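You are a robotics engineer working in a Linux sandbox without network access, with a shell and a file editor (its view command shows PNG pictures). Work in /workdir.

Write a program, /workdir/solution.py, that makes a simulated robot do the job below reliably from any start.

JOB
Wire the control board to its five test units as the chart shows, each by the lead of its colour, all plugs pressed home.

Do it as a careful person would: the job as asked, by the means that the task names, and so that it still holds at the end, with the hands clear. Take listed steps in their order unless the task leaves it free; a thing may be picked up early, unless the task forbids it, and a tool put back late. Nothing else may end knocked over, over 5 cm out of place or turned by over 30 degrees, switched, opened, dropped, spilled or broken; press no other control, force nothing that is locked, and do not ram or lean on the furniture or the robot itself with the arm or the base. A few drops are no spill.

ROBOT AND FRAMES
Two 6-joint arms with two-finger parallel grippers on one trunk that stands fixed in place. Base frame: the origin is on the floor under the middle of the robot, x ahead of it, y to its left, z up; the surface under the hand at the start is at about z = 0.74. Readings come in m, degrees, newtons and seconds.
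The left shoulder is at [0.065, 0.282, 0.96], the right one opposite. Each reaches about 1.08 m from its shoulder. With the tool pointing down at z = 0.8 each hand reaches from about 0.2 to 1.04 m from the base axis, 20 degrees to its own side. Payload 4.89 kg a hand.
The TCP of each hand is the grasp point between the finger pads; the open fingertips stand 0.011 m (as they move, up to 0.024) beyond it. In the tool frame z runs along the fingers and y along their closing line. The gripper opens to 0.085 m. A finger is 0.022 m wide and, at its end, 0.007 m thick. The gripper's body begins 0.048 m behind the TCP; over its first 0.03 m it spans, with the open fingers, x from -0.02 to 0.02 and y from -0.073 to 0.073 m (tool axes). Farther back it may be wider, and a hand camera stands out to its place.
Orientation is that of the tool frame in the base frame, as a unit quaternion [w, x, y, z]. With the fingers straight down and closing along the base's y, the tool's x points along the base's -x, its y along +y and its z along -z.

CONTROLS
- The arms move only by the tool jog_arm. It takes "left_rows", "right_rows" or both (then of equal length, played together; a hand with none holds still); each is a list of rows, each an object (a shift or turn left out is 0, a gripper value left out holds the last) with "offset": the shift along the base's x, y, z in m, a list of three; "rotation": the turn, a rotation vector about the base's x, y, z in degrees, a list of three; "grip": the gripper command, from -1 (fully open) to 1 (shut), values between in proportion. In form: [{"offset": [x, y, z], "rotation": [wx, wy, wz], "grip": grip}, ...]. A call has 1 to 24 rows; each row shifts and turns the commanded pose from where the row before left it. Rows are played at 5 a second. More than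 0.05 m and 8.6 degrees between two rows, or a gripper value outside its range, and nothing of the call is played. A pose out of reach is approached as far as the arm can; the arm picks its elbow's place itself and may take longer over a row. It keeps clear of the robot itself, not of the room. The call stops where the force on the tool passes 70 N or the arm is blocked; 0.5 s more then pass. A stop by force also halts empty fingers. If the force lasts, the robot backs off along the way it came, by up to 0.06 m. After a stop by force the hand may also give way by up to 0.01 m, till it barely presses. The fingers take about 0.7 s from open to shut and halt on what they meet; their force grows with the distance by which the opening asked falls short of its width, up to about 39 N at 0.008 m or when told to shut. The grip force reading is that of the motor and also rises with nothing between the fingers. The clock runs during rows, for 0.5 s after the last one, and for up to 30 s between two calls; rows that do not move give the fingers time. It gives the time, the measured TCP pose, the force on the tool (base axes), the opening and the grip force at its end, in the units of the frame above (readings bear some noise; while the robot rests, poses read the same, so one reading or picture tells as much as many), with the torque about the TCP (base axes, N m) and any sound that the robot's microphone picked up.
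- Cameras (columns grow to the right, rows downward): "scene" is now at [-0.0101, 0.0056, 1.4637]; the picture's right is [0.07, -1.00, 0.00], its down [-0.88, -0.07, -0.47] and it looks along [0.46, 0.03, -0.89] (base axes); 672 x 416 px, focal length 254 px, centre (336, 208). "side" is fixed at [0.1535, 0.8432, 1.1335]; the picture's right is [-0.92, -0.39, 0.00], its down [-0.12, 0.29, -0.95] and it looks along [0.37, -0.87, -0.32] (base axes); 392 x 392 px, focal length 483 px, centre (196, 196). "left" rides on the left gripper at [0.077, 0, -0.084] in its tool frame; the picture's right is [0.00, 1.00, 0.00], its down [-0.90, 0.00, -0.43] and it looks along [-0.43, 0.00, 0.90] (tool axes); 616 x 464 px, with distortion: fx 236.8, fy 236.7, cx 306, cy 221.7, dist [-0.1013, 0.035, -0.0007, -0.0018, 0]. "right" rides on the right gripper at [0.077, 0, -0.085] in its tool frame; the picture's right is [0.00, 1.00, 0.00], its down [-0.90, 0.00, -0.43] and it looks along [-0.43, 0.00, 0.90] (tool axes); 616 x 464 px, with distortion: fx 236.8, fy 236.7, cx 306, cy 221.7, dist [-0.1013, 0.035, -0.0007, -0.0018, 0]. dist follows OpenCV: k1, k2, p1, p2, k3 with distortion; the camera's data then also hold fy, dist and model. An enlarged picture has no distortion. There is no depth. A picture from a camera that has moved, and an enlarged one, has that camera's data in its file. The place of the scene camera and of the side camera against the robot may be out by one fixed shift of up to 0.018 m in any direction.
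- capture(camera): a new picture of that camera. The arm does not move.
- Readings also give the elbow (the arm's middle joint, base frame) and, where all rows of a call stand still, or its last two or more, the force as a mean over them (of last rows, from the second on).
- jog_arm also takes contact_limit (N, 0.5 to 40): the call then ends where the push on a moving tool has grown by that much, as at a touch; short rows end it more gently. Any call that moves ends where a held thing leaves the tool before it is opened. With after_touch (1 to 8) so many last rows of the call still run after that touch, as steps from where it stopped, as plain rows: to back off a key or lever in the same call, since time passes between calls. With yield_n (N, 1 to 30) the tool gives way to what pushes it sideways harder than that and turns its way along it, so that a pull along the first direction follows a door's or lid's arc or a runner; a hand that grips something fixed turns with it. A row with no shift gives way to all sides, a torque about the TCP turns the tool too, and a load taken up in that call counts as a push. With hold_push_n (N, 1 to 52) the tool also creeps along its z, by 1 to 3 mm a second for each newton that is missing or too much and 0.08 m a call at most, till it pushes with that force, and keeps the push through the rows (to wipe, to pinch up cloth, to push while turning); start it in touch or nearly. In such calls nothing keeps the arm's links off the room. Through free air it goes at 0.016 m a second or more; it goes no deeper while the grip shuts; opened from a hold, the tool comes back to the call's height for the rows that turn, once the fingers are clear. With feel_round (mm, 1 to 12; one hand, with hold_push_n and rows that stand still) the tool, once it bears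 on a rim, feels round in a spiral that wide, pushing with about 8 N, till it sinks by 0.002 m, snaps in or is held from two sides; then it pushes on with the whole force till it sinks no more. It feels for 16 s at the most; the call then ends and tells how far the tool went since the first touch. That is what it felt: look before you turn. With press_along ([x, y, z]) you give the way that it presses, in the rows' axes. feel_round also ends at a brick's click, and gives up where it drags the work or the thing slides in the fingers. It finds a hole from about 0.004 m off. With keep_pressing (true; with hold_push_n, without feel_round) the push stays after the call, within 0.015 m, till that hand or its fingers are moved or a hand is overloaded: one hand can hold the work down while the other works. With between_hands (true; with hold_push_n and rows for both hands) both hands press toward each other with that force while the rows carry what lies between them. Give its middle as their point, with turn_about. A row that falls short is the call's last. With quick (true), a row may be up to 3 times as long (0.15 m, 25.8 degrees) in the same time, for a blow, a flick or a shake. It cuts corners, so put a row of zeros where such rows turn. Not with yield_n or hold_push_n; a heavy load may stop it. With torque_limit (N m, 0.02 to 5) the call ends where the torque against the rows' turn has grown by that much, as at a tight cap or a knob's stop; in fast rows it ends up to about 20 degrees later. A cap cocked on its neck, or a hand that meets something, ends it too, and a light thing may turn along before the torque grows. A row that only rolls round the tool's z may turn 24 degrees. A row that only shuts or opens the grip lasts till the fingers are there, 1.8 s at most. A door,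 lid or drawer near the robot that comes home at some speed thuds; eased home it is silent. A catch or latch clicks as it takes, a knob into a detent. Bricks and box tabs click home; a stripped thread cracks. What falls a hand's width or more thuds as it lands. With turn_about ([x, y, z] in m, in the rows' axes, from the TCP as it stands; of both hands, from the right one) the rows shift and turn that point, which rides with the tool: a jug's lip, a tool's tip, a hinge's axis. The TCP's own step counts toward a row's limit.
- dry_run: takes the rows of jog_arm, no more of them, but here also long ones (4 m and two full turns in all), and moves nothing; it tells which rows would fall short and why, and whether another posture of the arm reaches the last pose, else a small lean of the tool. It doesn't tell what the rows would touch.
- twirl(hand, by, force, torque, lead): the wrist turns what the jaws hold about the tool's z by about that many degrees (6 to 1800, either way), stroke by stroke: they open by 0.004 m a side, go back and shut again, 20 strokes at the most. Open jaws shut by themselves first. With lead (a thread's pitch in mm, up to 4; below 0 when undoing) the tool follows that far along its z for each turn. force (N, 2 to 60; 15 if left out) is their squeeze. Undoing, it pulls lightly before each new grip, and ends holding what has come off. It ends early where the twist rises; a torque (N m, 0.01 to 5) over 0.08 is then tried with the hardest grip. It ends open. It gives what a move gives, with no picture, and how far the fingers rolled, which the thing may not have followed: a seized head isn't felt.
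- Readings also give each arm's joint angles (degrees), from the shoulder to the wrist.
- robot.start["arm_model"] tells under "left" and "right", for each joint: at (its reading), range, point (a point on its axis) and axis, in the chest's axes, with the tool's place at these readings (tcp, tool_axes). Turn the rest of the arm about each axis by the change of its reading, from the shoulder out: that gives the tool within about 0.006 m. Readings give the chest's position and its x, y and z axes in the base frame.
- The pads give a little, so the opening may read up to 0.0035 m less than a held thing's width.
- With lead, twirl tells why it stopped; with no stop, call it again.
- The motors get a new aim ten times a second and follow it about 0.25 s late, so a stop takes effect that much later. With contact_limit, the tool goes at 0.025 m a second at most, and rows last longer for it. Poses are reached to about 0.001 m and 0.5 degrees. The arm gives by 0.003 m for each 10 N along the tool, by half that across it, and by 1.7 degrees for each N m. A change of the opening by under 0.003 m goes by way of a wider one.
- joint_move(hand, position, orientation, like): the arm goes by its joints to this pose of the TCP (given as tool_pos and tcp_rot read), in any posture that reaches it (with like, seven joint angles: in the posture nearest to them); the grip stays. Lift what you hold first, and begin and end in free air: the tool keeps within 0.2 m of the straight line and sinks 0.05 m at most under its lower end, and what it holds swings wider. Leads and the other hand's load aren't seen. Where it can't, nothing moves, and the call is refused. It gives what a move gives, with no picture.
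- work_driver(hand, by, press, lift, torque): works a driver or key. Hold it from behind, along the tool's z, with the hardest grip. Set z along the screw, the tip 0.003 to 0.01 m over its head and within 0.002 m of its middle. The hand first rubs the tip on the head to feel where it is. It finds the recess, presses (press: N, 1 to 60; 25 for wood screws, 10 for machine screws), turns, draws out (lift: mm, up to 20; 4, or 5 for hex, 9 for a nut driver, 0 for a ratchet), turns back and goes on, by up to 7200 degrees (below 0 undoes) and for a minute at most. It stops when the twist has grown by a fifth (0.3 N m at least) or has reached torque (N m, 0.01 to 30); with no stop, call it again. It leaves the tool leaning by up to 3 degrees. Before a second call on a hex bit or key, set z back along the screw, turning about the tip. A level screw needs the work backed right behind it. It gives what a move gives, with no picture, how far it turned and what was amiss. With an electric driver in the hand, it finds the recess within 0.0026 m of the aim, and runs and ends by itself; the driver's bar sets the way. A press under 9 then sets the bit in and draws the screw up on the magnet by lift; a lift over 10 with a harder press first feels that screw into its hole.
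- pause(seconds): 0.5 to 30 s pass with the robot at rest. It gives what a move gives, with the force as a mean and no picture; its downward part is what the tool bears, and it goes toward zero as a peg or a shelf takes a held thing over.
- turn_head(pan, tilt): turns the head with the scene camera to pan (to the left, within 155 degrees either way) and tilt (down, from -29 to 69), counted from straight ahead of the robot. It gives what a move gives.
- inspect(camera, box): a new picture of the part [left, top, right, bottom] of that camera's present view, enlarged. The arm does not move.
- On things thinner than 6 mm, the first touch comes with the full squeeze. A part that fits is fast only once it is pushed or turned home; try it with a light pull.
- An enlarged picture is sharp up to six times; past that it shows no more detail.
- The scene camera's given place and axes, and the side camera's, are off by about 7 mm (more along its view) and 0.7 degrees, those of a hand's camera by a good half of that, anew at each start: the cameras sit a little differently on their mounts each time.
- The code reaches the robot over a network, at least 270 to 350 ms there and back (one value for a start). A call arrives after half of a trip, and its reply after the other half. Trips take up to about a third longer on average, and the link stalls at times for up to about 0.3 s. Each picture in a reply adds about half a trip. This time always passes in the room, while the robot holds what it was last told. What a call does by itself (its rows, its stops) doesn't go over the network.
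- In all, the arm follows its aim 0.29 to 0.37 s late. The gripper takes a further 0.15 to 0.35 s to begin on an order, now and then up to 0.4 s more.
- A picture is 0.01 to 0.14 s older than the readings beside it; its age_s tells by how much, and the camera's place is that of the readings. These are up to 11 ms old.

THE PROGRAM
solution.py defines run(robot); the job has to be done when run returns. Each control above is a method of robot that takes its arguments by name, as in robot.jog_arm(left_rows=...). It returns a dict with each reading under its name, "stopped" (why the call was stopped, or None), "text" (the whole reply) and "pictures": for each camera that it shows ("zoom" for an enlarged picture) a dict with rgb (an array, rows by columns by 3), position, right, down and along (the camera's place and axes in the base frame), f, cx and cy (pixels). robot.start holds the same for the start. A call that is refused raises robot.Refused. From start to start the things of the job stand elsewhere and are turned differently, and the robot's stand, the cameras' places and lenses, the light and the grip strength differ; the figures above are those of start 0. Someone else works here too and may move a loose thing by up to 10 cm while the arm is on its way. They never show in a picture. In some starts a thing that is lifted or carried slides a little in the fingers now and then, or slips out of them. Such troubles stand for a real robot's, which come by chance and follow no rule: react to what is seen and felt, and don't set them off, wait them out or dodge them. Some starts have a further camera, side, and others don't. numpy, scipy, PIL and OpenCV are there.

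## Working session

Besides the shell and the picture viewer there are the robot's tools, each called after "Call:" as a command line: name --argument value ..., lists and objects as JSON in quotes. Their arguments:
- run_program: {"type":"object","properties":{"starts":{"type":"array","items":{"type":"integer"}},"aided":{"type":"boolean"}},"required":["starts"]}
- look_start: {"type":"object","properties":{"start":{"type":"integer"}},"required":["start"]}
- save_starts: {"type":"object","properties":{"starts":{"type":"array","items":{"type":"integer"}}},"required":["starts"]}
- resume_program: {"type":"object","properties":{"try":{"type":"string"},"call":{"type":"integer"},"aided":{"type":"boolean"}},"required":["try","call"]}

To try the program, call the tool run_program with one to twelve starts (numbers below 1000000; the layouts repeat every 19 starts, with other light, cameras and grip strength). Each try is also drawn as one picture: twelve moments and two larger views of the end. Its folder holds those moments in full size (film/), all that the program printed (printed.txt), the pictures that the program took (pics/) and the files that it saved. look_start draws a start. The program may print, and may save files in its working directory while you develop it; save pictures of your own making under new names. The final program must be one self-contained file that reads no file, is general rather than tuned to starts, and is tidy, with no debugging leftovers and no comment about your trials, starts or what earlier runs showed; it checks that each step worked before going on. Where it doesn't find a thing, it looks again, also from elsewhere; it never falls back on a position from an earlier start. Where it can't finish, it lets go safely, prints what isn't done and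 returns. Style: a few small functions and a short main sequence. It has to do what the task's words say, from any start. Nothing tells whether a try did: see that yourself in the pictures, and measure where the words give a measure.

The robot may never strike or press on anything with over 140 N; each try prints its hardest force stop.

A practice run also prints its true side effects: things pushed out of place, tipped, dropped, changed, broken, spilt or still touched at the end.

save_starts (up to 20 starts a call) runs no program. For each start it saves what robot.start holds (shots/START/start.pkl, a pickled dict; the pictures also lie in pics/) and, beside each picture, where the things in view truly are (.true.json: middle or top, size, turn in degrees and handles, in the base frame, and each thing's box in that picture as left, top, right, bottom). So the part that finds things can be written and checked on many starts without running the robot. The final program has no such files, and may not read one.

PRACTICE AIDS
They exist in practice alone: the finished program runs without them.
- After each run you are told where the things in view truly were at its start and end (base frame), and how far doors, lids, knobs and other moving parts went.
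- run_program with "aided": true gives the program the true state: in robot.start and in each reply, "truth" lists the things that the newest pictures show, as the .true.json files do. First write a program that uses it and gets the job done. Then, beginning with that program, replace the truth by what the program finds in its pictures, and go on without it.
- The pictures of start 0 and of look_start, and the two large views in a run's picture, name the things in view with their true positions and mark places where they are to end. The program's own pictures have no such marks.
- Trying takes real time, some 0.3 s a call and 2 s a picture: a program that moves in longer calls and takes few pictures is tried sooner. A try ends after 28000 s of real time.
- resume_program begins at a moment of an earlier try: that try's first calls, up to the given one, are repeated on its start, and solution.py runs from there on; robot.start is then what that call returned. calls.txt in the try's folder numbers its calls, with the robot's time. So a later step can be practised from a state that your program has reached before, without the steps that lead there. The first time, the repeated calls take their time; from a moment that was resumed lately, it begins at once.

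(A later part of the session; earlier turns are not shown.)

View /workdir/v/m0.png

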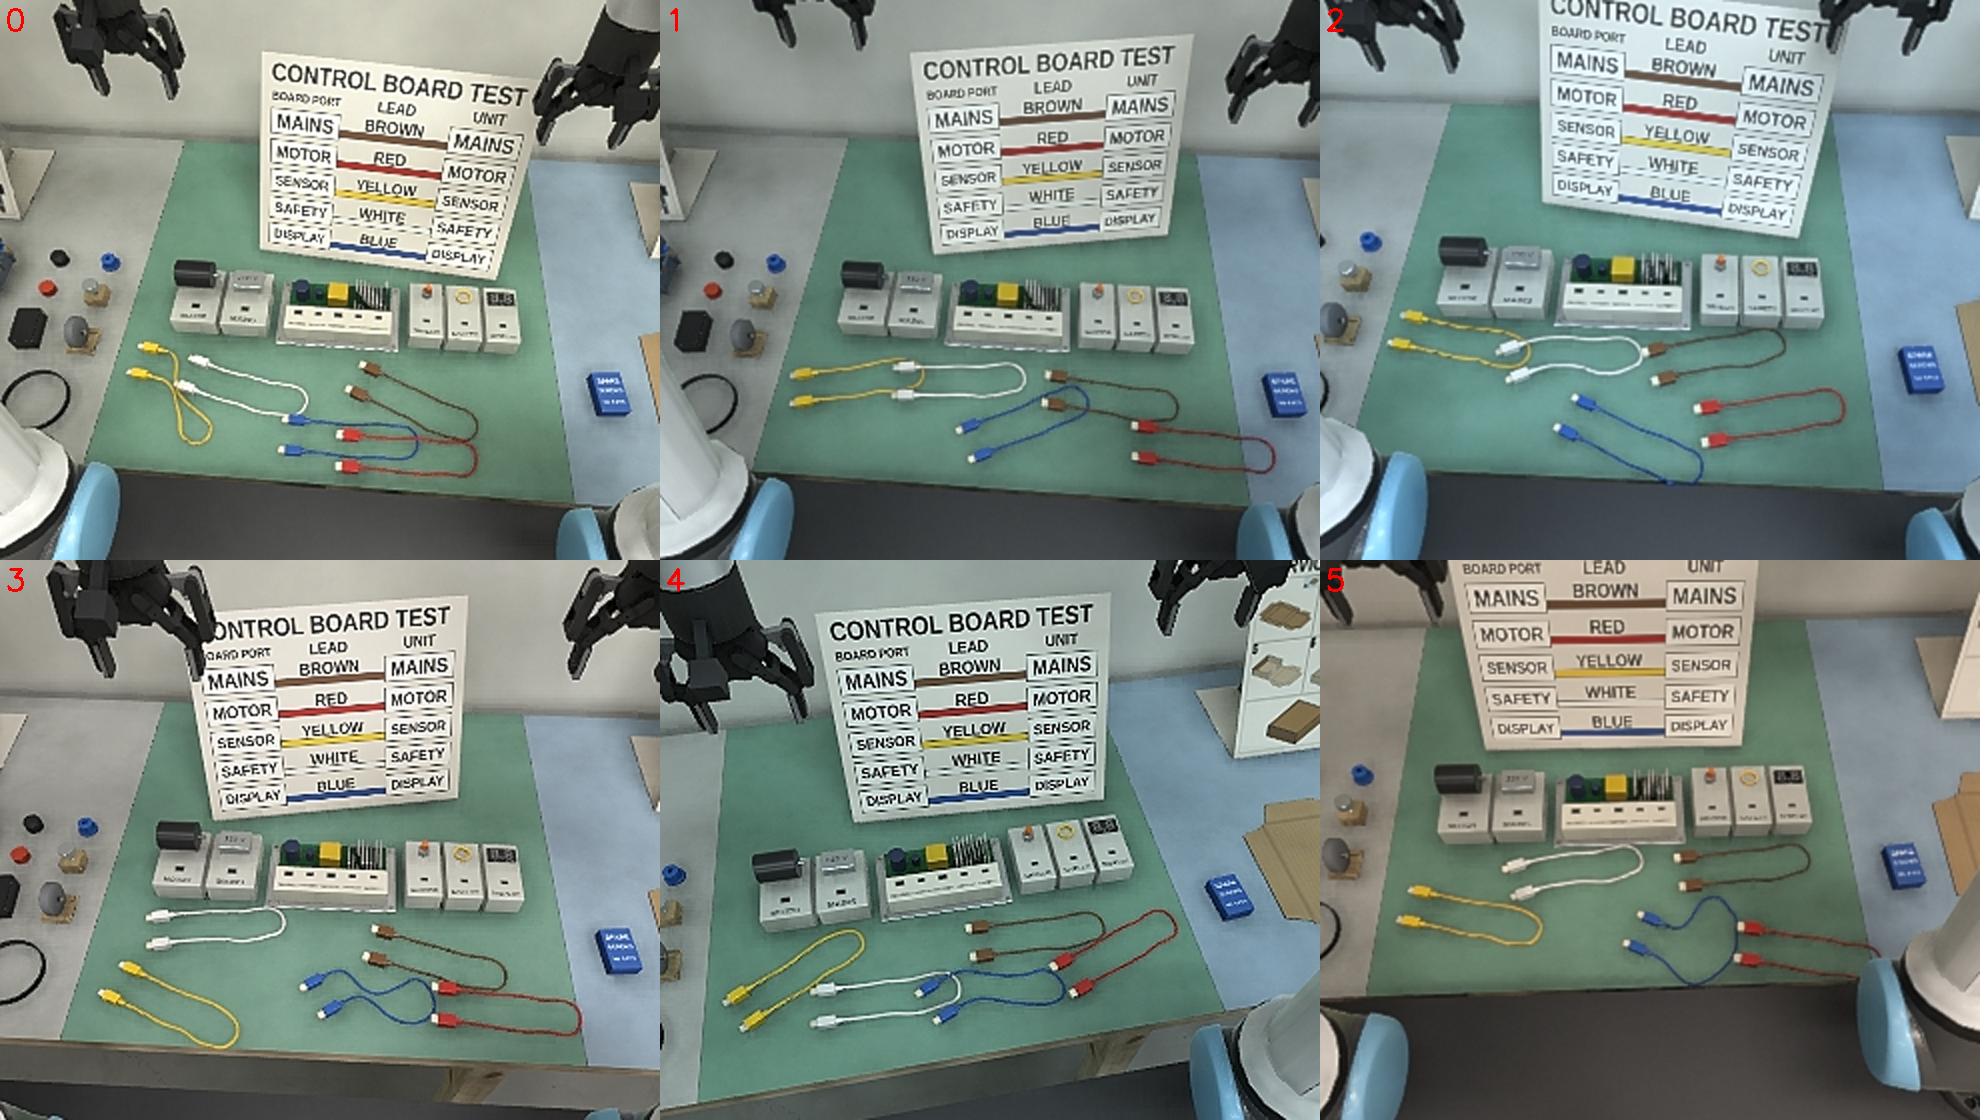

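View /workdir/v/m6.png

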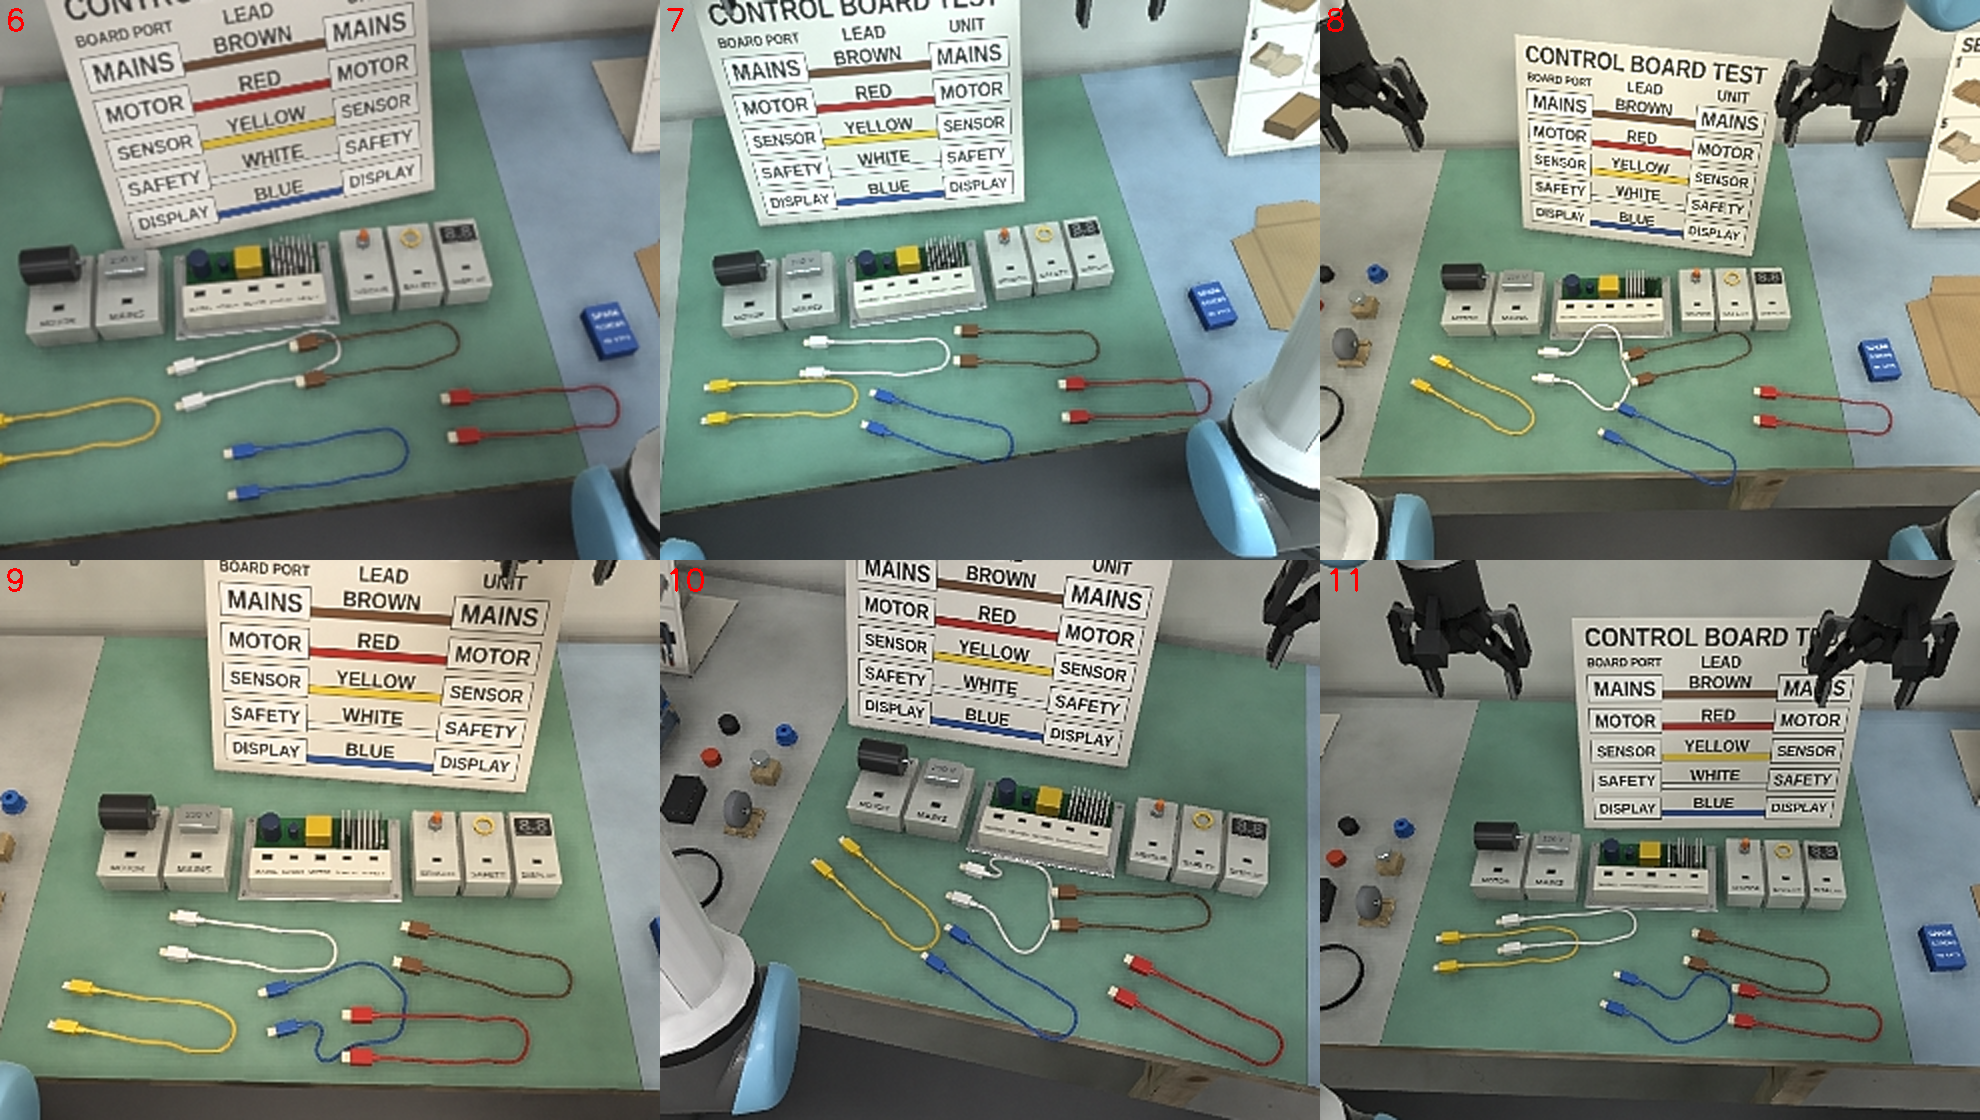

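View /workdir/v/m12.png

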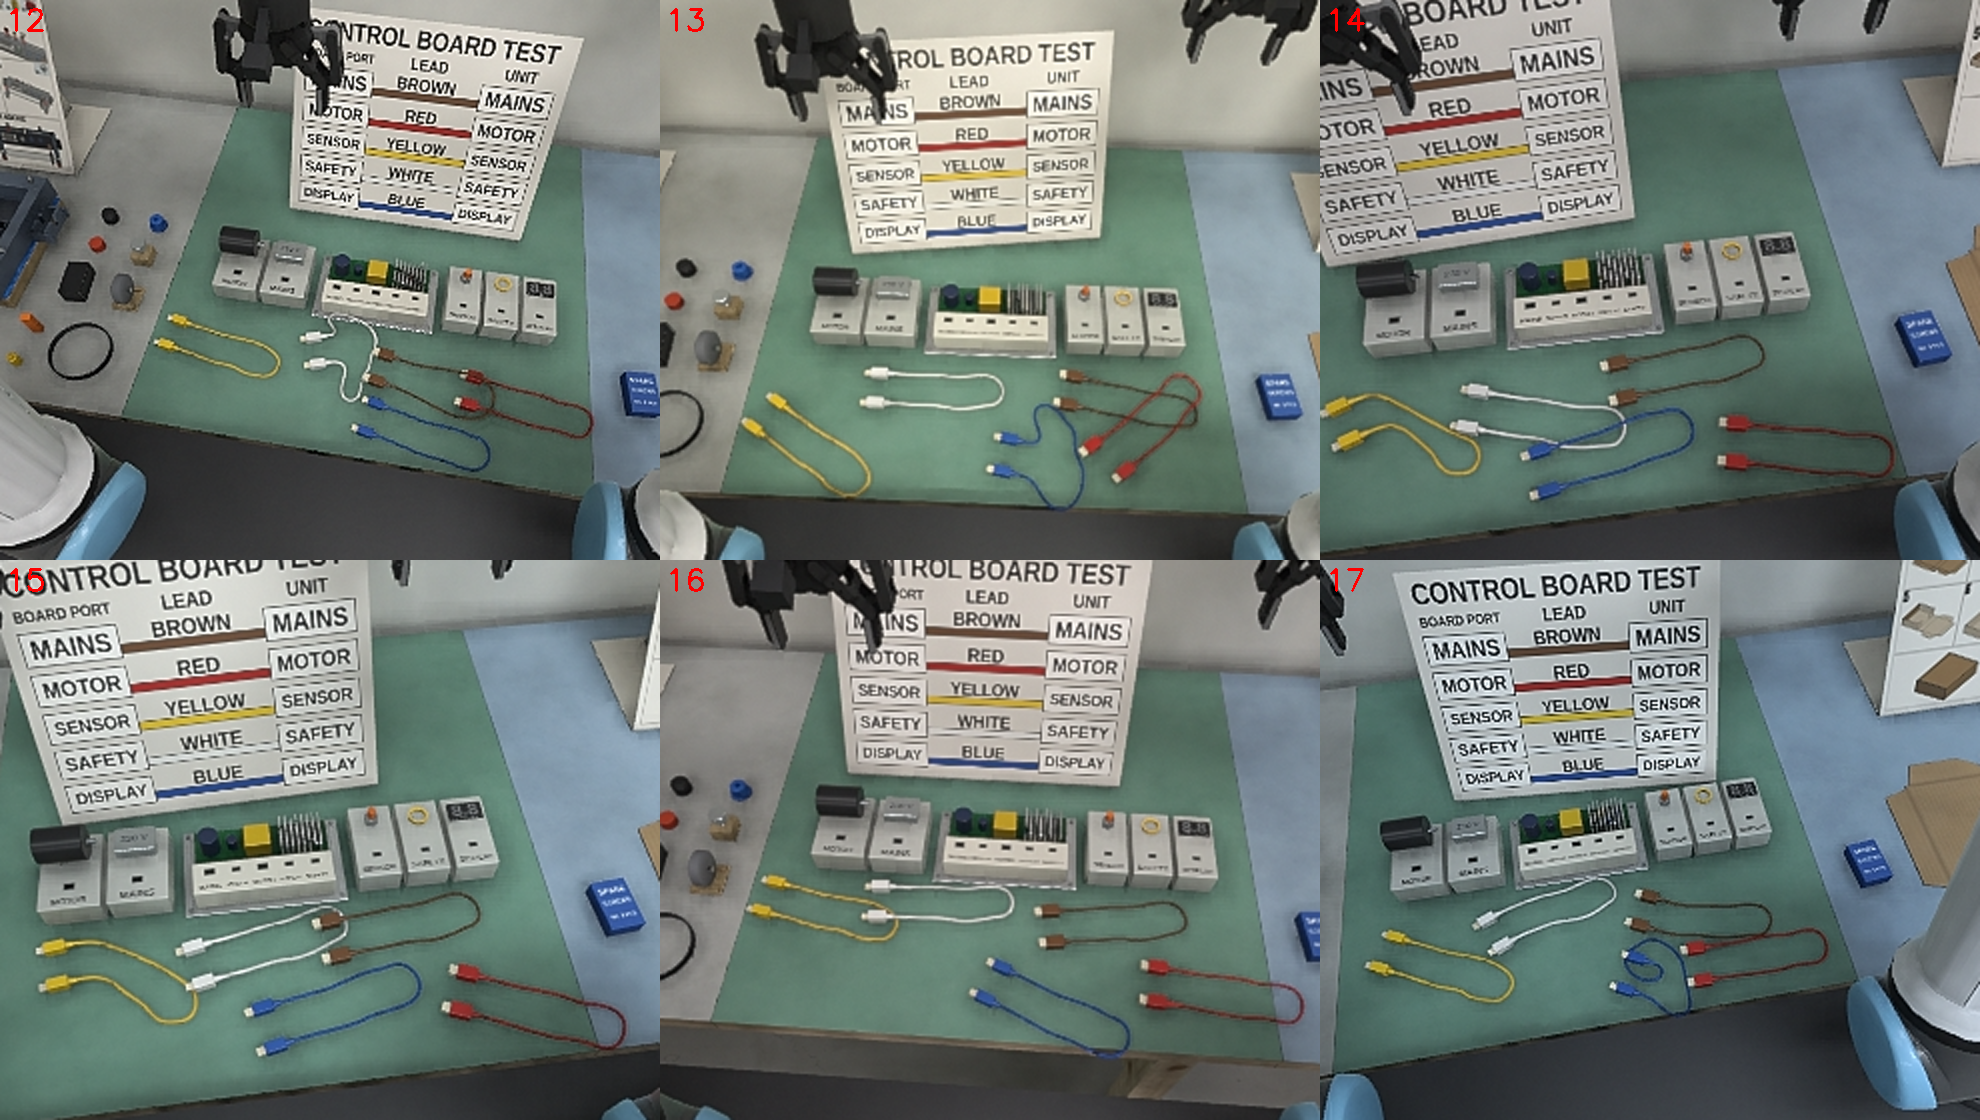

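```bash
cd /workdir; python3 - <<'E'
import json
for s in range(19):
    t=json.load(open(f'shots/{s}/pics/000_scene.true.json'))['things']
    print(s)
    for x in t:
        if 'plug' in x['name'] or 'chart' in x['name']: print('   ',x['name'],x['centre'],x['size'],x['yaw'],x['tilt'])
        elif 'lead' not in x['name']: print(x)
E
cat > solution.py <<'E'
import numpy as np
from scipy.spatial.transform import Rotation as R

def pose(r,h):
    q=r[h+'_tcp_rot']; return np.array(r[h+'_tool_pos']), R.from_quat([q[1],q[2],q[3],q[0]])

def go(robot,r,h,p,rot,grip=None):
    p0,r0=pose(r,h)
    d=np.array(p)-p0; w=(rot*r0.inv()).as_rotvec(degrees=True)
    n=int(max(1,np.ceil(np.linalg.norm(d)/0.04),np.ceil(np.linalg.norm(w)/8)))
    rows=[{'offset':list(d/n),'rotation':list(w/n)} for i in range(n)]
    if grip is not None: rows[0]['grip']=grip
    while rows:
        r=robot.jog_arm(**{h+'_rows':rows[:24]}); rows=rows[24:]
    print(r['text']); print(list(r.get('pictures',{})))
    return r

def run(robot):
    r=robot.start
    print([m for m in dir(robot) if not m.startswith('__')])
    z=robot.inspect(camera='scene',box=[300,150,380,200])
    print(z['text'], {k:(v if k!='rgb' else v.shape) for k,v in z['pictures']['zoom'].items()})
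    z=robot.inspect(camera='scene',box=[230,130,450,270])
    down=R.from_quat([0,1,0,0])
    r=go(robot,r,'left',[0.50,0.3,1.0],down)
    r=go(robot,r,'left',[0.45,0.02,0.90],down)
    z=robot.capture(camera='left')
    print(z['text'])
    z=robot.inspect(camera='left',box=[150,50,450,280])
    print(z['text'], {k:(v if k!='rgb' else v.shape) for k,v in z['pictures']['zoom'].items()})
    r=go(robot,r,'left',[0.45,0.02,0.84],down)
    z=robot.capture(camera='left')
    z=robot.inspect(camera='left',box=[150,50,450,280])
    r=go(robot,r,'left',[0.36,0.24,0.84],down)
    r=go(robot,r,'left',[0.36,0.24,0.80],down)
    z=robot.capture(camera='left')
    z=robot.inspect(camera='left',box=[200,150,400,300])
E
```

```text
0
    brown plug [0.328, -0.02, 0.746] [0.016, 0.013, 0.042] -23.0 90
    brown plug [0.372, -0.039, 0.746] [0.016, 0.013, 0.042] -23.0 90
    red plug [0.211, -0.014, 0.746] [0.016, 0.013, 0.042] 1.0 90
    red plug [0.259, -0.013, 0.747] [0.016, 0.013, 0.042] 0.0 90
    yellow plug [0.335, 0.322, 0.746] [0.013, 0.013, 0.042] -7.0 90
    yellow plug [0.383, 0.316, 0.746] [0.013, 0.013, 0.042] -8.0 90
    white plug [0.318, 0.244, 0.746] [0.013, 0.013, 0.042] -16.0 90
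    white plug [0.364, 0.231, 0.746] [0.013, 0.013, 0.042] -16.0 90
    blue plug [0.229, 0.069, 0.746] [0.013, 0.013, 0.042] 0.0 90
    blue plug [0.277, 0.069, 0.746] [0.013, 0.013, 0.042] 0.0 90
    wiring chart [0.68, -0.045, 0.873] [0.42, 0.193, 0.265] -95.0 0
1
    brown plug [0.316, -0.059, 0.747] [0.016, 0.013, 0.042] -5.0 88
    brown plug [0.364, -0.063, 0.746] [0.016, 0.013, 0.042] -5.0 90
    red plug [0.242, -0.19, 0.746] [0.016, 0.013, 0.042] -2.0 90
    red plug [0.29, -0.192, 0.746] [0.016, 0.013, 0.042] -2.0 90
    yellow plug [0.294, 0.318, 0.746] [0.013, 0.013, 0.042] 14.0 90
    yellow plug [0.341, 0.329, 0.746] [0.013, 0.013, 0.042] 14.0 90
    white plug [0.316, 0.167, 0.746] [0.013, 0.013, 0.042] 6.0 90
    white plug [0.364, 0.172, 0.746] [0.013, 0.013, 0.042] 6.0 90
    blue plug [0.23, 0.044, 0.746] [0.013, 0.013, 0.042] 27.0 90
    blue plug [0.273, 0.066, 0.746] [0.013, 0.013, 0.042] 27.0 90
    wiring chart [0.723, -0.03, 0.873] [0.42, 0.193, 0.265] -80.0 0
2
    brown plug [0.329, 0.003, 0.746] [0.016, 0.013, 0.042] 19.0 90
    brown plug [0.374, 0.019, 0.746] [0.016, 0.013, 0.042] 19.0 90
    red plug [0.24, -0.067, 0.746] [0.016, 0.013, 0.042] 12.0 90
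    red plug [0.287, -0.057, 0.746] [0.016, 0.013, 0.042] 12.0 90
    yellow plug [0.366, 0.384, 0.746] [0.013, 0.013, 0.042] -9.0 90
    yellow plug [0.414, 0.377, 0.746] [0.013, 0.013, 0.042] -9.0 90
    white plug [0.325, 0.206, 0.746] [0.013, 0.013, 0.042] 26.0 90
    white plug [0.368, 0.228, 0.746] [0.013, 0.013, 0.042] 26.0 90
    blue plug [0.243, 0.13, 0.746] [0.013, 0.013, 0.042] -24.0 90
    blue plug [0.287, 0.111, 0.746] [0.013, 0.013, 0.042] -24.0 90
    wiring chart [0.711, -0.004, 0.873] [0.42, 0.193, 0.265] -98.0 0
3
    brown plug [0.375, -0.053, 0.746] [0.016, 0.013, 0.042] -14.0 90
    brown plug [0.422, -0.065, 0.746] [0.016, 0.013, 0.042] -15.0 90
    red plug [0.286, -0.147, 0.746] [0.016, 0.013, 0.042] -4.0 90
    red plug [0.334, -0.15, 0.747] [0.016, 0.013, 0.042] -4.0 90
    yellow plug [0.297, 0.312, 0.746] [0.013, 0.013, 0.042] -22.0 90
    yellow plug [0.341, 0.294, 0.746] [0.013, 0.013, 0.042] -22.0 90
    white plug [0.385, 0.262, 0.746] [0.013, 0.013, 0.042] 14.0 90
    white plug [0.432, 0.273, 0.746] [0.013, 0.013, 0.042] 14.0 90
    blue plug [0.296, 0.009, 0.746] [0.013, 0.013, 0.042] 35.0 90
    blue plug [0.335, 0.036, 0.746] [0.013, 0.013, 0.042] 35.0 90
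{'name': 'spares carton', 'centre': [0.405, -0.4, 0.75], 'size': [0.044, 0.066, 0.02], 'yaw': -85.0, 'tilt': 0, 'foot_top_z': [0.74, 0.76], 'box': [467, 204, 491, 228]}
4
    brown plug [0.374, -0.071, 0.746] [0.016, 0.013, 0.042] -1.0 90
    brown plug [0.422, -0.072, 0.746] [0.016, 0.013, 0.042] -1.0 90
    red plug [0.301, -0.196, 0.746] [0.016, 0.013, 0.042] 21.0 90
    red plug [0.345, -0.179, 0.747] [0.016, 0.013, 0.042] 21.0 90
    yellow plug [0.332, 0.249, 0.746] [0.013, 0.013, 0.042] 30.0 90
    yellow plug [0.374, 0.273, 0.746] [0.013, 0.013, 0.042] 30.0 90
    white plug [0.312, 0.154, 0.746] [0.013, 0.013, 0.042] -1.0 90
    white plug [0.36, 0.153, 0.746] [0.013, 0.013, 0.042] -1.0 90
    blue plug [0.295, -0.006, 0.746] [0.013, 0.013, 0.042] 24.0 90
    blue plug [0.339, 0.013, 0.747] [0.013, 0.013, 0.042] 24.0 90
{'name': 'thumb bolt', 'centre': [0.525, 0.38, 0.763], 'size': [0.025, 0.025, 0.04], 'yaw': -90.0, 'tilt': 0, 'foot_top_z': [0.743, 0.783], 'box': [164, 187, 174, 197]}
5
    brown plug [0.336, -0.087, 0.746] [0.016, 0.013, 0.042] 6.0 90
    brown plug [0.383, -0.082, 0.746] [0.016, 0.013, 0.042] 6.0 90
    red plug [0.217, -0.157, 0.747] [0.016, 0.013, 0.042] -11.0 90
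    red plug [0.264, -0.166, 0.747] [0.016, 0.013, 0.042] -11.0 90
    yellow plug [0.291, 0.318, 0.746] [0.013, 0.013, 0.042] -13.0 90
    yellow plug [0.337, 0.308, 0.746] [0.013, 0.013, 0.042] -13.0 90
    white plug [0.331, 0.159, 0.746] [0.013, 0.013, 0.042] 18.0 90
    white plug [0.377, 0.174, 0.746] [0.013, 0.013, 0.042] 18.0 90
    blue plug [0.241, -0.002, 0.746] [0.013, 0.013, 0.042] -26.0 90
    blue plug [0.284, -0.023, 0.746] [0.013, 0.013, 0.042] -26.0 90
{'name': 'thumb bolt', 'centre': [0.475, 0.43, 0.763], 'size': [0.025, 0.025, 0.04], 'yaw': -90.0, 'tilt': 0, 'foot_top_z': [0.743, 0.783], 'box': [177, 137, 187, 146]}
6
    brown plug [0.335, -0.04, 0.746] [0.016, 0.013, 0.042] 5.0 90
    brown plug [0.383, -0.037, 0.747] [0.016, 0.013, 0.042] 5.0 89
    red plug [0.243, -0.202, 0.746] [0.016, 0.013, 0.042] -2.0 90
    red plug [0.291, -0.204, 0.746] [0.016, 0.013, 0.042] -2.0 90
    yellow plug [0.277, 0.322, 0.746] [0.013, 0.013, 0.042] 4.0 90
    yellow plug [0.325, 0.325, 0.746] [0.013, 0.013, 0.042] 4.0 90
    white plug [0.323, 0.1, 0.746] [0.013, 0.013, 0.042] 11.0 90
    white plug [0.37, 0.109, 0.746] [0.013, 0.013, 0.042] 11.0 90
    blue plug [0.208, 0.046, 0.746] [0.013, 0.013, 0.042] 2.0 90
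    blue plug [0.256, 0.048, 0.746] [0.013, 0.013, 0.042] 2.0 90
    wiring chart [0.67, -0.013, 0.873] [0.42, 0.193, 0.265] -82.0 0
7
    brown plug [0.326, -0.04, 0.746] [0.016, 0.013, 0.042] -10.0 90
    brown plug [0.374, -0.048, 0.746] [0.016, 0.013, 0.042] -10.0 90
    red plug [0.221, -0.171, 0.746] [0.016, 0.013, 0.042] -7.0 90
    red plug [0.269, -0.176, 0.746] [0.016, 0.013, 0.042] -7.0 90
    yellow plug [0.297, 0.299, 0.746] [0.013, 0.013, 0.042] -1.0 90
    yellow plug [0.345, 0.298, 0.746] [0.013, 0.013, 0.042] -1.0 90
    white plug [0.343, 0.17, 0.746] [0.013, 0.013, 0.042] -8.0 90
    white plug [0.391, 0.164, 0.746] [0.013, 0.013, 0.042] -8.0 90
    blue plug [0.248, 0.094, 0.746] [0.013, 0.013, 0.042] -29.0 90
    blue plug [0.292, 0.079, 0.746] [0.013, 0.013, 0.042] -28.0 90
    wiring chart [0.703, 0.035, 0.873] [0.42, 0.193, 0.265] -93.0 0
8
    brown plug [0.381, 0.016, 0.746] [0.016, 0.013, 0.042] 17.0 90
    brown plug [0.427, 0.03, 0.747] [0.016, 0.013, 0.042] 17.0 90
    red plug [0.306, -0.164, 0.746] [0.016, 0.013, 0.042] -7.0 90
    red plug [0.353, -0.171, 0.746] [0.016, 0.013, 0.042] -7.0 90
    yellow plug [0.375, 0.356, 0.746] [0.013, 0.013, 0.042] -28.0 90
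    yellow plug [0.417, 0.334, 0.746] [0.013, 0.013, 0.042] -28.0 90
    white plug [0.384, 0.169, 0.746] [0.013, 0.013, 0.042] -6.0 90
    white plug [0.432, 0.164, 0.746] [0.013, 0.013, 0.042] -6.0 90
    blue plug [0.286, 0.065, 0.746] [0.013, 0.013, 0.042] -27.0 90
    blue plug [0.329, 0.044, 0.746] [0.013, 0.013, 0.042] -27.0 90
{'name': 'thumb bolt', 'centre': [0.525, 0.48, 0.763], 'size': [0.025, 0.025, 0.04], 'yaw': -90.0, 'tilt': 0, 'foot_top_z': [0.743, 0.783], 'box': [184, 165, 193, 173]}
9
    brown plug [0.322, -0.088, 0.746] [0.016, 0.013, 0.042] -13.0 90
    brown plug [0.369, -0.098, 0.746] [0.016, 0.013, 0.042] -13.0 90
    red plug [0.212, -0.03, 0.746] [0.016, 0.013, 0.042] 0.0 90
    red plug [0.26, -0.031, 0.747] [0.016, 0.013, 0.042] 0.0 88
    yellow plug [0.239, 0.293, 0.746] [0.013, 0.013, 0.042] -8.0 90
    yellow plug [0.287, 0.286, 0.746] [0.013, 0.013, 0.042] -8.0 90
    white plug [0.332, 0.183, 0.746] [0.013, 0.013, 0.042] -6.0 90
    white plug [0.379, 0.178, 0.746] [0.013, 0.013, 0.042] -6.0 90
    blue plug [0.243, 0.051, 0.746] [0.013, 0.013, 0.042] 16.0 90
    blue plug [0.29, 0.065, 0.746] [0.013, 0.013, 0.042] 16.0 90
    wiring chart [0.693, -0.046, 0.873] [0.42, 0.193, 0.265] -94.0 0
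10
    brown plug [0.375, 0.016, 0.746] [0.016, 0.013, 0.042] 11.0 90
    brown plug [0.422, 0.026, 0.747] [0.016, 0.013, 0.042] 11.0 90
    red plug [0.292, -0.066, 0.746] [0.016, 0.013, 0.042] -16.0 90
    red plug [0.338, -0.079, 0.746] [0.016, 0.013, 0.042] -16.0 90
    yellow plug [0.387, 0.345, 0.746] [0.013, 0.013, 0.042] -30.0 90
    yellow plug [0.428, 0.321, 0.746] [0.013, 0.013, 0.042] -30.0 90
    white plug [0.381, 0.157, 0.746] [0.013, 0.013, 0.042] -8.0 90
    white plug [0.429, 0.15, 0.746] [0.013, 0.013, 0.042] -8.0 90
    blue plug [0.287, 0.166, 0.746] [0.013, 0.013, 0.042] -23.0 90
    blue plug [0.332, 0.147, 0.746] [0.013, 0.013, 0.042] -23.0 90
{'name': 'thumb bolt', 'centre': [0.525, 0.48, 0.763], 'size': [0.025, 0.025, 0.04], 'yaw': -90.0, 'tilt': 0, 'foot_top_z': [0.743, 0.783], 'box': [215, 114, 225, 124]}
11
    brown plug [0.367, -0.05, 0.746] [0.016, 0.013, 0.042] -16.0 90
    brown plug [0.414, -0.063, 0.746] [0.016, 0.013, 0.042] -15.0 90
    red plug [0.284, -0.111, 0.746] [0.016, 0.013, 0.042] -7.0 90
    red plug [0.329, -0.118, 0.746] [0.016, 0.013, 0.042] -10.0 90
    yellow plug [0.35, 0.301, 0.746] [0.013, 0.013, 0.042] 9.0 90
    yellow plug [0.398, 0.308, 0.746] [0.013, 0.013, 0.042] 9.0 90
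    white plug [0.383, 0.216, 0.746] [0.013, 0.013, 0.042] 12.0 90
    white plug [0.43, 0.226, 0.746] [0.013, 0.013, 0.042] 12.0 90
    blue plug [0.296, 0.062, 0.746] [0.013, 0.013, 0.042] -19.0 90
    blue plug [0.342, 0.046, 0.746] [0.013, 0.013, 0.042] -19.0 90
    wiring chart [0.718, -0.072, 0.873] [0.42, 0.193, 0.265] -88.0 0
12
    brown plug [0.309, -0.003, 0.747] [0.016, 0.013, 0.042] -10.0 90
    brown plug [0.356, -0.011, 0.747] [0.016, 0.013, 0.042] -10.0 90
    red plug [0.294, -0.145, 0.746] [0.016, 0.013, 0.042] -8.0 90
    red plug [0.342, -0.152, 0.746] [0.016, 0.013, 0.042] -8.0 90
    yellow plug [0.313, 0.337, 0.746] [0.013, 0.013, 0.042] -8.0 90
    yellow plug [0.36, 0.33, 0.746] [0.013, 0.013, 0.042] -9.0 90
    white plug [0.322, 0.092, 0.746] [0.013, 0.013, 0.042] 19.0 90
    white plug [0.368, 0.108, 0.746] [0.013, 0.013, 0.042] 19.0 90
    blue plug [0.225, 0.002, 0.746] [0.013, 0.013, 0.042] -11.0 90
    blue plug [0.272, -0.007, 0.746] [0.013, 0.013, 0.042] -11.0 90
    wiring chart [0.723, -0.007, 0.873] [0.42, 0.193, 0.265] -91.0 0
13
    brown plug [0.331, -0.095, 0.746] [0.016, 0.013, 0.042] -10.0 90
    brown plug [0.377, -0.106, 0.746] [0.016, 0.013, 0.042] -10.0 90
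    red plug [0.235, -0.169, 0.746] [0.016, 0.013, 0.042] 39.0 90
    red plug [0.271, -0.127, 0.747] [0.016, 0.013, 0.042] 38.0 88
    yellow plug [0.277, 0.344, 0.746] [0.013, 0.013, 0.042] -32.0 90
    yellow plug [0.318, 0.319, 0.746] [0.013, 0.013, 0.042] -32.0 90
    white plug [0.323, 0.181, 0.746] [0.013, 0.013, 0.042] 1.0 90
    white plug [0.371, 0.182, 0.746] [0.013, 0.013, 0.042] 1.0 90
    blue plug [0.228, -0.004, 0.746] [0.013, 0.013, 0.042] -10.0 90
    blue plug [0.275, -0.012, 0.746] [0.013, 0.013, 0.042] -10.0 90
    wiring chart [0.72, 0.061, 0.873] [0.42, 0.193, 0.265] -82.0 0
14
    brown plug [0.323, -0.021, 0.746] [0.016, 0.013, 0.042] 7.0 90
    brown plug [0.371, -0.015, 0.746] [0.016, 0.013, 0.042] 7.0 90
    red plug [0.226, -0.136, 0.746] [0.016, 0.013, 0.042] -13.0 90
    red plug [0.273, -0.147, 0.746] [0.016, 0.013, 0.042] -13.0 90
    yellow plug [0.31, 0.304, 0.746] [0.013, 0.013, 0.042] 21.0 90
    yellow plug [0.355, 0.321, 0.746] [0.013, 0.013, 0.042] 21.0 90
    white plug [0.308, 0.168, 0.746] [0.013, 0.013, 0.042] -16.0 90
    white plug [0.355, 0.155, 0.746] [0.013, 0.013, 0.042] -16.0 90
    blue plug [0.22, 0.079, 0.746] [0.013, 0.013, 0.042] 11.0 90
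    blue plug [0.268, 0.087, 0.746] [0.013, 0.013, 0.042] 13.0 90
    wiring chart [0.679, 0.152, 0.873] [0.42, 0.193, 0.265] -86.0 0
15
    brown plug [0.333, -0.059, 0.746] [0.016, 0.013, 0.042] 7.0 90
    brown plug [0.381, -0.053, 0.747] [0.016, 0.013, 0.042] 6.0 89
    red plug [0.248, -0.184, 0.746] [0.016, 0.013, 0.042] -22.0 90
    red plug [0.292, -0.203, 0.746] [0.016, 0.013, 0.042] -22.0 90
    yellow plug [0.338, 0.266, 0.746] [0.013, 0.013, 0.042] 8.0 90
    yellow plug [0.386, 0.273, 0.746] [0.013, 0.013, 0.042] 8.0 90
    white plug [0.319, 0.101, 0.746] [0.013, 0.013, 0.042] 12.0 90
    white plug [0.366, 0.111, 0.746] [0.013, 0.013, 0.042] 12.0 90
    blue plug [0.233, 0.026, 0.746] [0.013, 0.013, 0.042] 12.0 90
    blue plug [0.28, 0.036, 0.746] [0.013, 0.013, 0.042] 12.0 90
{'name': 'motor pad', 'centre': [0.55, 0.43, 0.749], 'size': [0.032, 0.032, 0.018], 'yaw': -90.0, 'tilt': 0, 'foot_top_z': [0.74, 0.758], 'box': [132, 158, 147, 170]}
16
    brown plug [0.373, -0.052, 0.746] [0.016, 0.013, 0.042] 9.0 90
    brown plug [0.42, -0.045, 0.746] [0.016, 0.013, 0.042] 9.0 90
    red plug [0.298, -0.18, 0.746] [0.016, 0.013, 0.042] -5.0 90
    red plug [0.346, -0.184, 0.746] [0.016, 0.013, 0.042] -5.0 90
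    yellow plug [0.391, 0.343, 0.746] [0.013, 0.013, 0.042] -10.0 90
    yellow plug [0.439, 0.335, 0.746] [0.013, 0.013, 0.042] -10.0 90
    white plug [0.395, 0.186, 0.746] [0.013, 0.013, 0.042] 4.0 90
    white plug [0.443, 0.19, 0.746] [0.013, 0.013, 0.042] 4.0 90
    blue plug [0.287, 0.033, 0.746] [0.013, 0.013, 0.042] -23.0 90
    blue plug [0.331, 0.015, 0.746] [0.013, 0.013, 0.042] -23.0 90
    wiring chart [0.747, 0.065, 0.873] [0.42, 0.193, 0.265] -90.0 0
17
    brown plug [0.318, -0.05, 0.746] [0.016, 0.013, 0.042] -27.0 90
    brown plug [0.361, -0.072, 0.746] [0.016, 0.013, 0.042] -27.0 90
    red plug [0.221, -0.12, 0.746] [0.016, 0.013, 0.042] 0.0 90
    red plug [0.269, -0.12, 0.746] [0.016, 0.013, 0.042] 0.0 90
    yellow plug [0.318, 0.311, 0.746] [0.013, 0.013, 0.042] -26.0 90
    yellow plug [0.361, 0.29, 0.746] [0.013, 0.013, 0.042] -26.0 90
    white plug [0.321, 0.144, 0.746] [0.013, 0.013, 0.042] 24.0 90
    white plug [0.365, 0.163, 0.746] [0.013, 0.013, 0.042] 24.0 90
    blue plug [0.227, -0.014, 0.746] [0.013, 0.013, 0.042] -28.0 90
    blue plug [0.27, -0.037, 0.746] [0.013, 0.013, 0.042] -28.0 90
{'name': 'thumb bolt', 'centre': [0.475, 0.43, 0.763], 'size': [0.025, 0.025, 0.04], 'yaw': -90.0, 'tilt': 0, 'foot_top_z': [0.743, 0.783], 'box': [148, 172, 160, 181]}
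18
    brown plug [0.372, -0.084, 0.746] [0.016, 0.013, 0.042] 12.0 90
    brown plug [0.419, -0.074, 0.746] [0.016, 0.013, 0.042] 12.0 90
    red plug [0.291, -0.153, 0.746] [0.016, 0.013, 0.042] -4.0 90
    red plug [0.339, -0.157, 0.746] [0.016, 0.013, 0.042] -4.0 90
    yellow plug [0.283, 0.296, 0.746] [0.013, 0.013, 0.042] -17.0 90
    yellow plug [0.329, 0.282, 0.746] [0.013, 0.013, 0.042] -17.0 90
    white plug [0.391, 0.242, 0.746] [0.013, 0.013, 0.042] -1.0 90
    white plug [0.439, 0.242, 0.746] [0.013, 0.013, 0.042] -1.0 90
    blue plug [0.285, 0.082, 0.746] [0.013, 0.013, 0.042] -2.0 90
    blue plug [0.333, 0.081, 0.746] [0.013, 0.013, 0.042] -2.0 90
    wiring chart [0.751, 0.002, 0.873] [0.42, 0.193, 0.265] -89.0 0
```

Call:
run_program --starts '[0]'

```text
start 0: the program ran to its end; ended at 14 s after 13 calls; force stops 0; side effects: none; picture: runs/002_start0/film.png
truly, at the start (base frame, m): brown lead middle [0.309, -0.127, 0.743]; brown plug middle [0.328, -0.02, 0.746], turned -23.0 degrees; brown plug middle [0.372, -0.039, 0.746], turned -23.0 degrees; red lead middle [0.236, -0.12, 0.744]; red plug middle [0.211, -0.014, 0.746], turned 1.0 degrees; red plug middle [0.259, -0.013, 0.747], turned 0.0 degrees; yellow lead middle [0.297, 0.247, 0.743]; yellow plug middle [0.335, 0.322, 0.746], turned -7.0 degrees; yellow plug middle [0.383, 0.316, 0.746], turned -8.0 degrees; white lead middle [0.317, 0.134, 0.743]; white plug middle [0.318, 0.244, 0.746], turned -16.0 degrees; white plug middle [0.364, 0.231, 0.746], turned -16.0 degrees; blue lead middle [0.254, -0.037, 0.743]; blue plug middle [0.229, 0.069, 0.746], turned 0.0 degrees; blue plug middle [0.277, 0.069, 0.746], turned 0.0 degrees; wiring chart middle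 [0.68, -0.045, 0.873], turned -95.0 degrees
truly, at the end (base frame, m): brown lead middle [0.309, -0.127, 0.743]; brown plug middle [0.328, -0.02, 0.746], turned -23.0 degrees; brown plug middle [0.372, -0.039, 0.746], turned -23.0 degrees; red lead middle [0.236, -0.12, 0.744]; red plug middle [0.211, -0.014, 0.746], turned 1.0 degrees; red plug middle [0.259, -0.013, 0.747], turned 0.0 degrees; yellow lead middle [0.297, 0.247, 0.743]; yellow plug middle [0.335, 0.322, 0.746], turned -7.0 degrees; yellow plug middle [0.383, 0.316, 0.746], turned -8.0 degrees; white lead middle [0.317, 0.134, 0.743]; white plug middle [0.318, 0.244, 0.746], turned -16.0 degrees; white plug middle [0.364, 0.231, 0.746], turned -16.0 degrees; blue lead middle [0.254, -0.037, 0.743]; blue plug middle [0.229, 0.069, 0.746], turned 0.0 degrees; blue plug middle [0.277, 0.069, 0.746], turned 0.0 degrees; frame wheel middle [0.39, 0.43, 0.769], turned -90.0 degrees
e-01, -5.000e-04, -9.025e-01]), 'f': 446.2, 'cx': 318.6, 'cy': 347.0, 'age_s': 0.029, 'rgb': (462, 616, 3)}
time_s: 8.0
left_tool_pos: [0.4487, 0.0178, 0.8408]
left_tcp_rot: [-0.002, 0.0, 1.0, -0.003]
left_force: [0.0, 0.7, -0.2]
left_torque: [-0.03, 0.02, 0.01]
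left_finger_gap: 0.0851
left_grasp_force: 0.0
left_joint angles: [32.0, 22.0, 0.0, 111.7, 133.8, 89.6, 32.0]
left_elbow: [0.1926, 0.3299, 1.3543]
right_tool_pos: [0.6071, -0.2863, 0.9996]
right_tcp_rot: [0.0, 0.0, 1.0, 0.0]
right_force: [0.4, -1.3, -0.3]
right_torque: [0.01, 0.02, 0.0]
right_finger_gap: 0.0851
right_grasp_force: 0.0
right_joint angles: [0.0, 10.8, 0.0, 99.5, 110.3, 90.0, 0.0]
right_elbow: [0.1376, -0.4147, 1.3774]
left joints allow a turn about the tool's z of: [200.0, -140.0]
chest position: [0.0001, -0.0, 0.9601]
chest axes: [[1.0, 0.0, 0.0], [0.0, 1.0, 0.0001], [0.0, -0.0001, 1.0]]
head pan, tilt: [4.2, 62.3]
[]
time_s: 11.3
left_tool_pos: [0.3591, 0.2396, 0.8421]
left_tcp_rot: [0.0, 0.0, 1.0, -0.004]
left_force: [-0.2, -0.2, 0.1]
left_torque: [-0.03, 0.01, -0.03]
left_finger_gap: 0.0851
left_grasp_force: 0.0
left_joint angles: [8.3, -4.1, 0.0, 144.1, 140.0, 89.6, 8.2]
left_elbow: [0.0274, 0.4184, 1.3854]
right_tool_pos: [0.607, -0.2859, 0.9997]
right_tcp_rot: [0.0, 0.0, 1.0, 0.0]
right_force: [0.6, 0.2, 0.7]
right_torque: [-0.02, -0.02, 0.03]
right_finger_gap: 0.0851
right_grasp_force: 0.1
right_joint angles: [0.0, 10.8, 0.0, 99.5, 110.3, 90.0, 0.0]
right_elbow: [0.1376, -0.4147, 1.3774]
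left joints allow a turn about the tool's z of: [180.0, -160.0]
chest position: [-0.0, 0.0002, 0.9601]
chest axes: [[1.0, 0.0001, 0.0001], [-0.0001, 1.0, -0.0001], [-0.0001, 0.0001, 1.0]]
head pan, tilt: [4.2, 62.3]
[]
time_s: 12.8
left_tool_pos: [0.3605, 0.2414, 0.7992]
left_tcp_rot: [0.0, 0.0, 1.0, 0.005]
left_force: [0.4, -0.2, 0.3]
left_torque: [0.04, 0.03, 0.0]
left_finger_gap: 0.0851
left_grasp_force: 0.1
left_joint angles: [8.6, 4.5, 0.0, 146.4, 150.8, 90.6, 8.6]
left_elbow: [0.0923, 0.4034, 1.3825]
right_tool_pos: [0.6072, -0.2862, 0.9995]
right_tcp_rot: [0.0, 0.0, 1.0, 0.0]
right_force: [0.0, 0.6, -0.1]
right_torque: [0.03, -0.01, 0.01]
right_finger_gap: 0.0851
right_grasp_force: 0.1
right_joint angles: [0.0, 10.8, 0.0, 99.5, 110.3, 90.0, 0.0]
right_elbow: [0.1376, -0.4147, 1.3774]
left joints allow a turn about the tool's z of: [180.0, -160.0]
chest position: [0.0002, 0.0001, 0.9601]
chest axes: [[1.0, 0.0, -0.0001], [0.0, 1.0, 0.0], [0.0001, 0.0, 1.0]]
head pan, tilt: [4.2, 62.3]
[]
```

```bash
cd /workdir; ls -R runs/002_start0; cat runs/002_start0/calls.txt; head -30 runs/002_start0/printed.txt | cut -c1-900
```

```text
runs/002_start0:
calls.txt
film
film.png
pics
printed.txt
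solution.py

runs/002_start0/film:
00_0s.png
01_0s.png
02_5s.png
03_5s.png
04_5s.png
05_5s.png
06_11s.png
07_11s.png
08_11s.png
09_11s.png
10_14s.png
11_14s.png

runs/002_start0/pics:
000_left.json
000_left.png
000_right.json
000_right.png
000_scene.json
000_scene.png
000_side.json
000_side.png
001_zoom.json
001_zoom.png
002_zoom.json
002_zoom.png
006_left.json
006_left.png
007_zoom.json
007_zoom.png
009_left.json
009_left.png
010_zoom.json
010_zoom.png
014_left.json
014_left.png
015_zoom.json
015_zoom.png
1 0.2 s inspect
2 0.8 s inspect
3 2.8 s jog_arm
4 5.4 s jog_arm
5 5.8 s capture
6 6.4 s inspect
7 8.0 s jog_arm
8 8.3 s capture
9 8.9 s inspect
10 11.3 s jog_arm
11 12.8 s jog_arm
12 13.2 s capture
13 13.7 s inspect
['Refused', '_answer', '_n', 'start']
8.32 times; it has an f, cx and cy of its own {'position': array([-0.0101,  0.0056,  1.4638]), 'right': array([ 0.0739, -0.9973,  0.    ]), 'down': array([-0.8829, -0.0654, -0.4651]), 'along': array([ 0.4638,  0.0344, -0.8853]), 'f': 2117.6, 'cx': 302.7, 'cy': 482.6, 'age_s': 0.051, 'rgb': (416, 672, 3)}
time_s: 2.8
left_tool_pos: [0.4994, 0.2994, 0.9999]
left_tcp_rot: [0.002, 0.0, 1.0, 0.0]
left_force: [0.2, -0.5, 0.0]
left_torque: [-0.03, 0.0, -0.02]
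left_finger_gap: 0.0851
left_grasp_force: 0.0
left_joint angles: [-1.8, -4.1, 0.0, 115.4, 111.5, 90.0, -1.8]
left_elbow: [0.0294, 0.4108, 1.3855]
right_tool_pos: [0.607, -0.2861, 0.9997]
right_tcp_rot: [0.0, 0.0, 1.0, 0.0]
right_force: [0.0, 0.3, 0.0]
right_torque: [0.02, 0.01, 0.0]
right_finger_gap: 0.0851
right_grasp_force: 0.1
right_joint angles: [0.0, 10.8, 0.0, 99.5, 110.3, 90.0, 0.0]
right_elbow: [0.1376, -0.4147, 1.3774]
left joints allow a turn about the tool's z of: [170.0, -170.0]
chest position: [-0.0, 0.0001, 0.9601]
chest axes: [[1.0, 0.0001, 0.0001], [-0.0001, 1.0, 0.0], [-0.0001, 0.0, 1.0]]
head pan, tilt: [4.2, 62.3]
[]
time_s: 5.4
left_tool_pos: [0.4532, 0.0238, 0.8983]
left_tcp_rot: [0.0, 0.0, 1.0, 0.002]
left_force: [-0.5, -0.2, 0.0]
left_torque: [-0.02, 0.0, -0.02]
left_finger_gap: 0.0851
```

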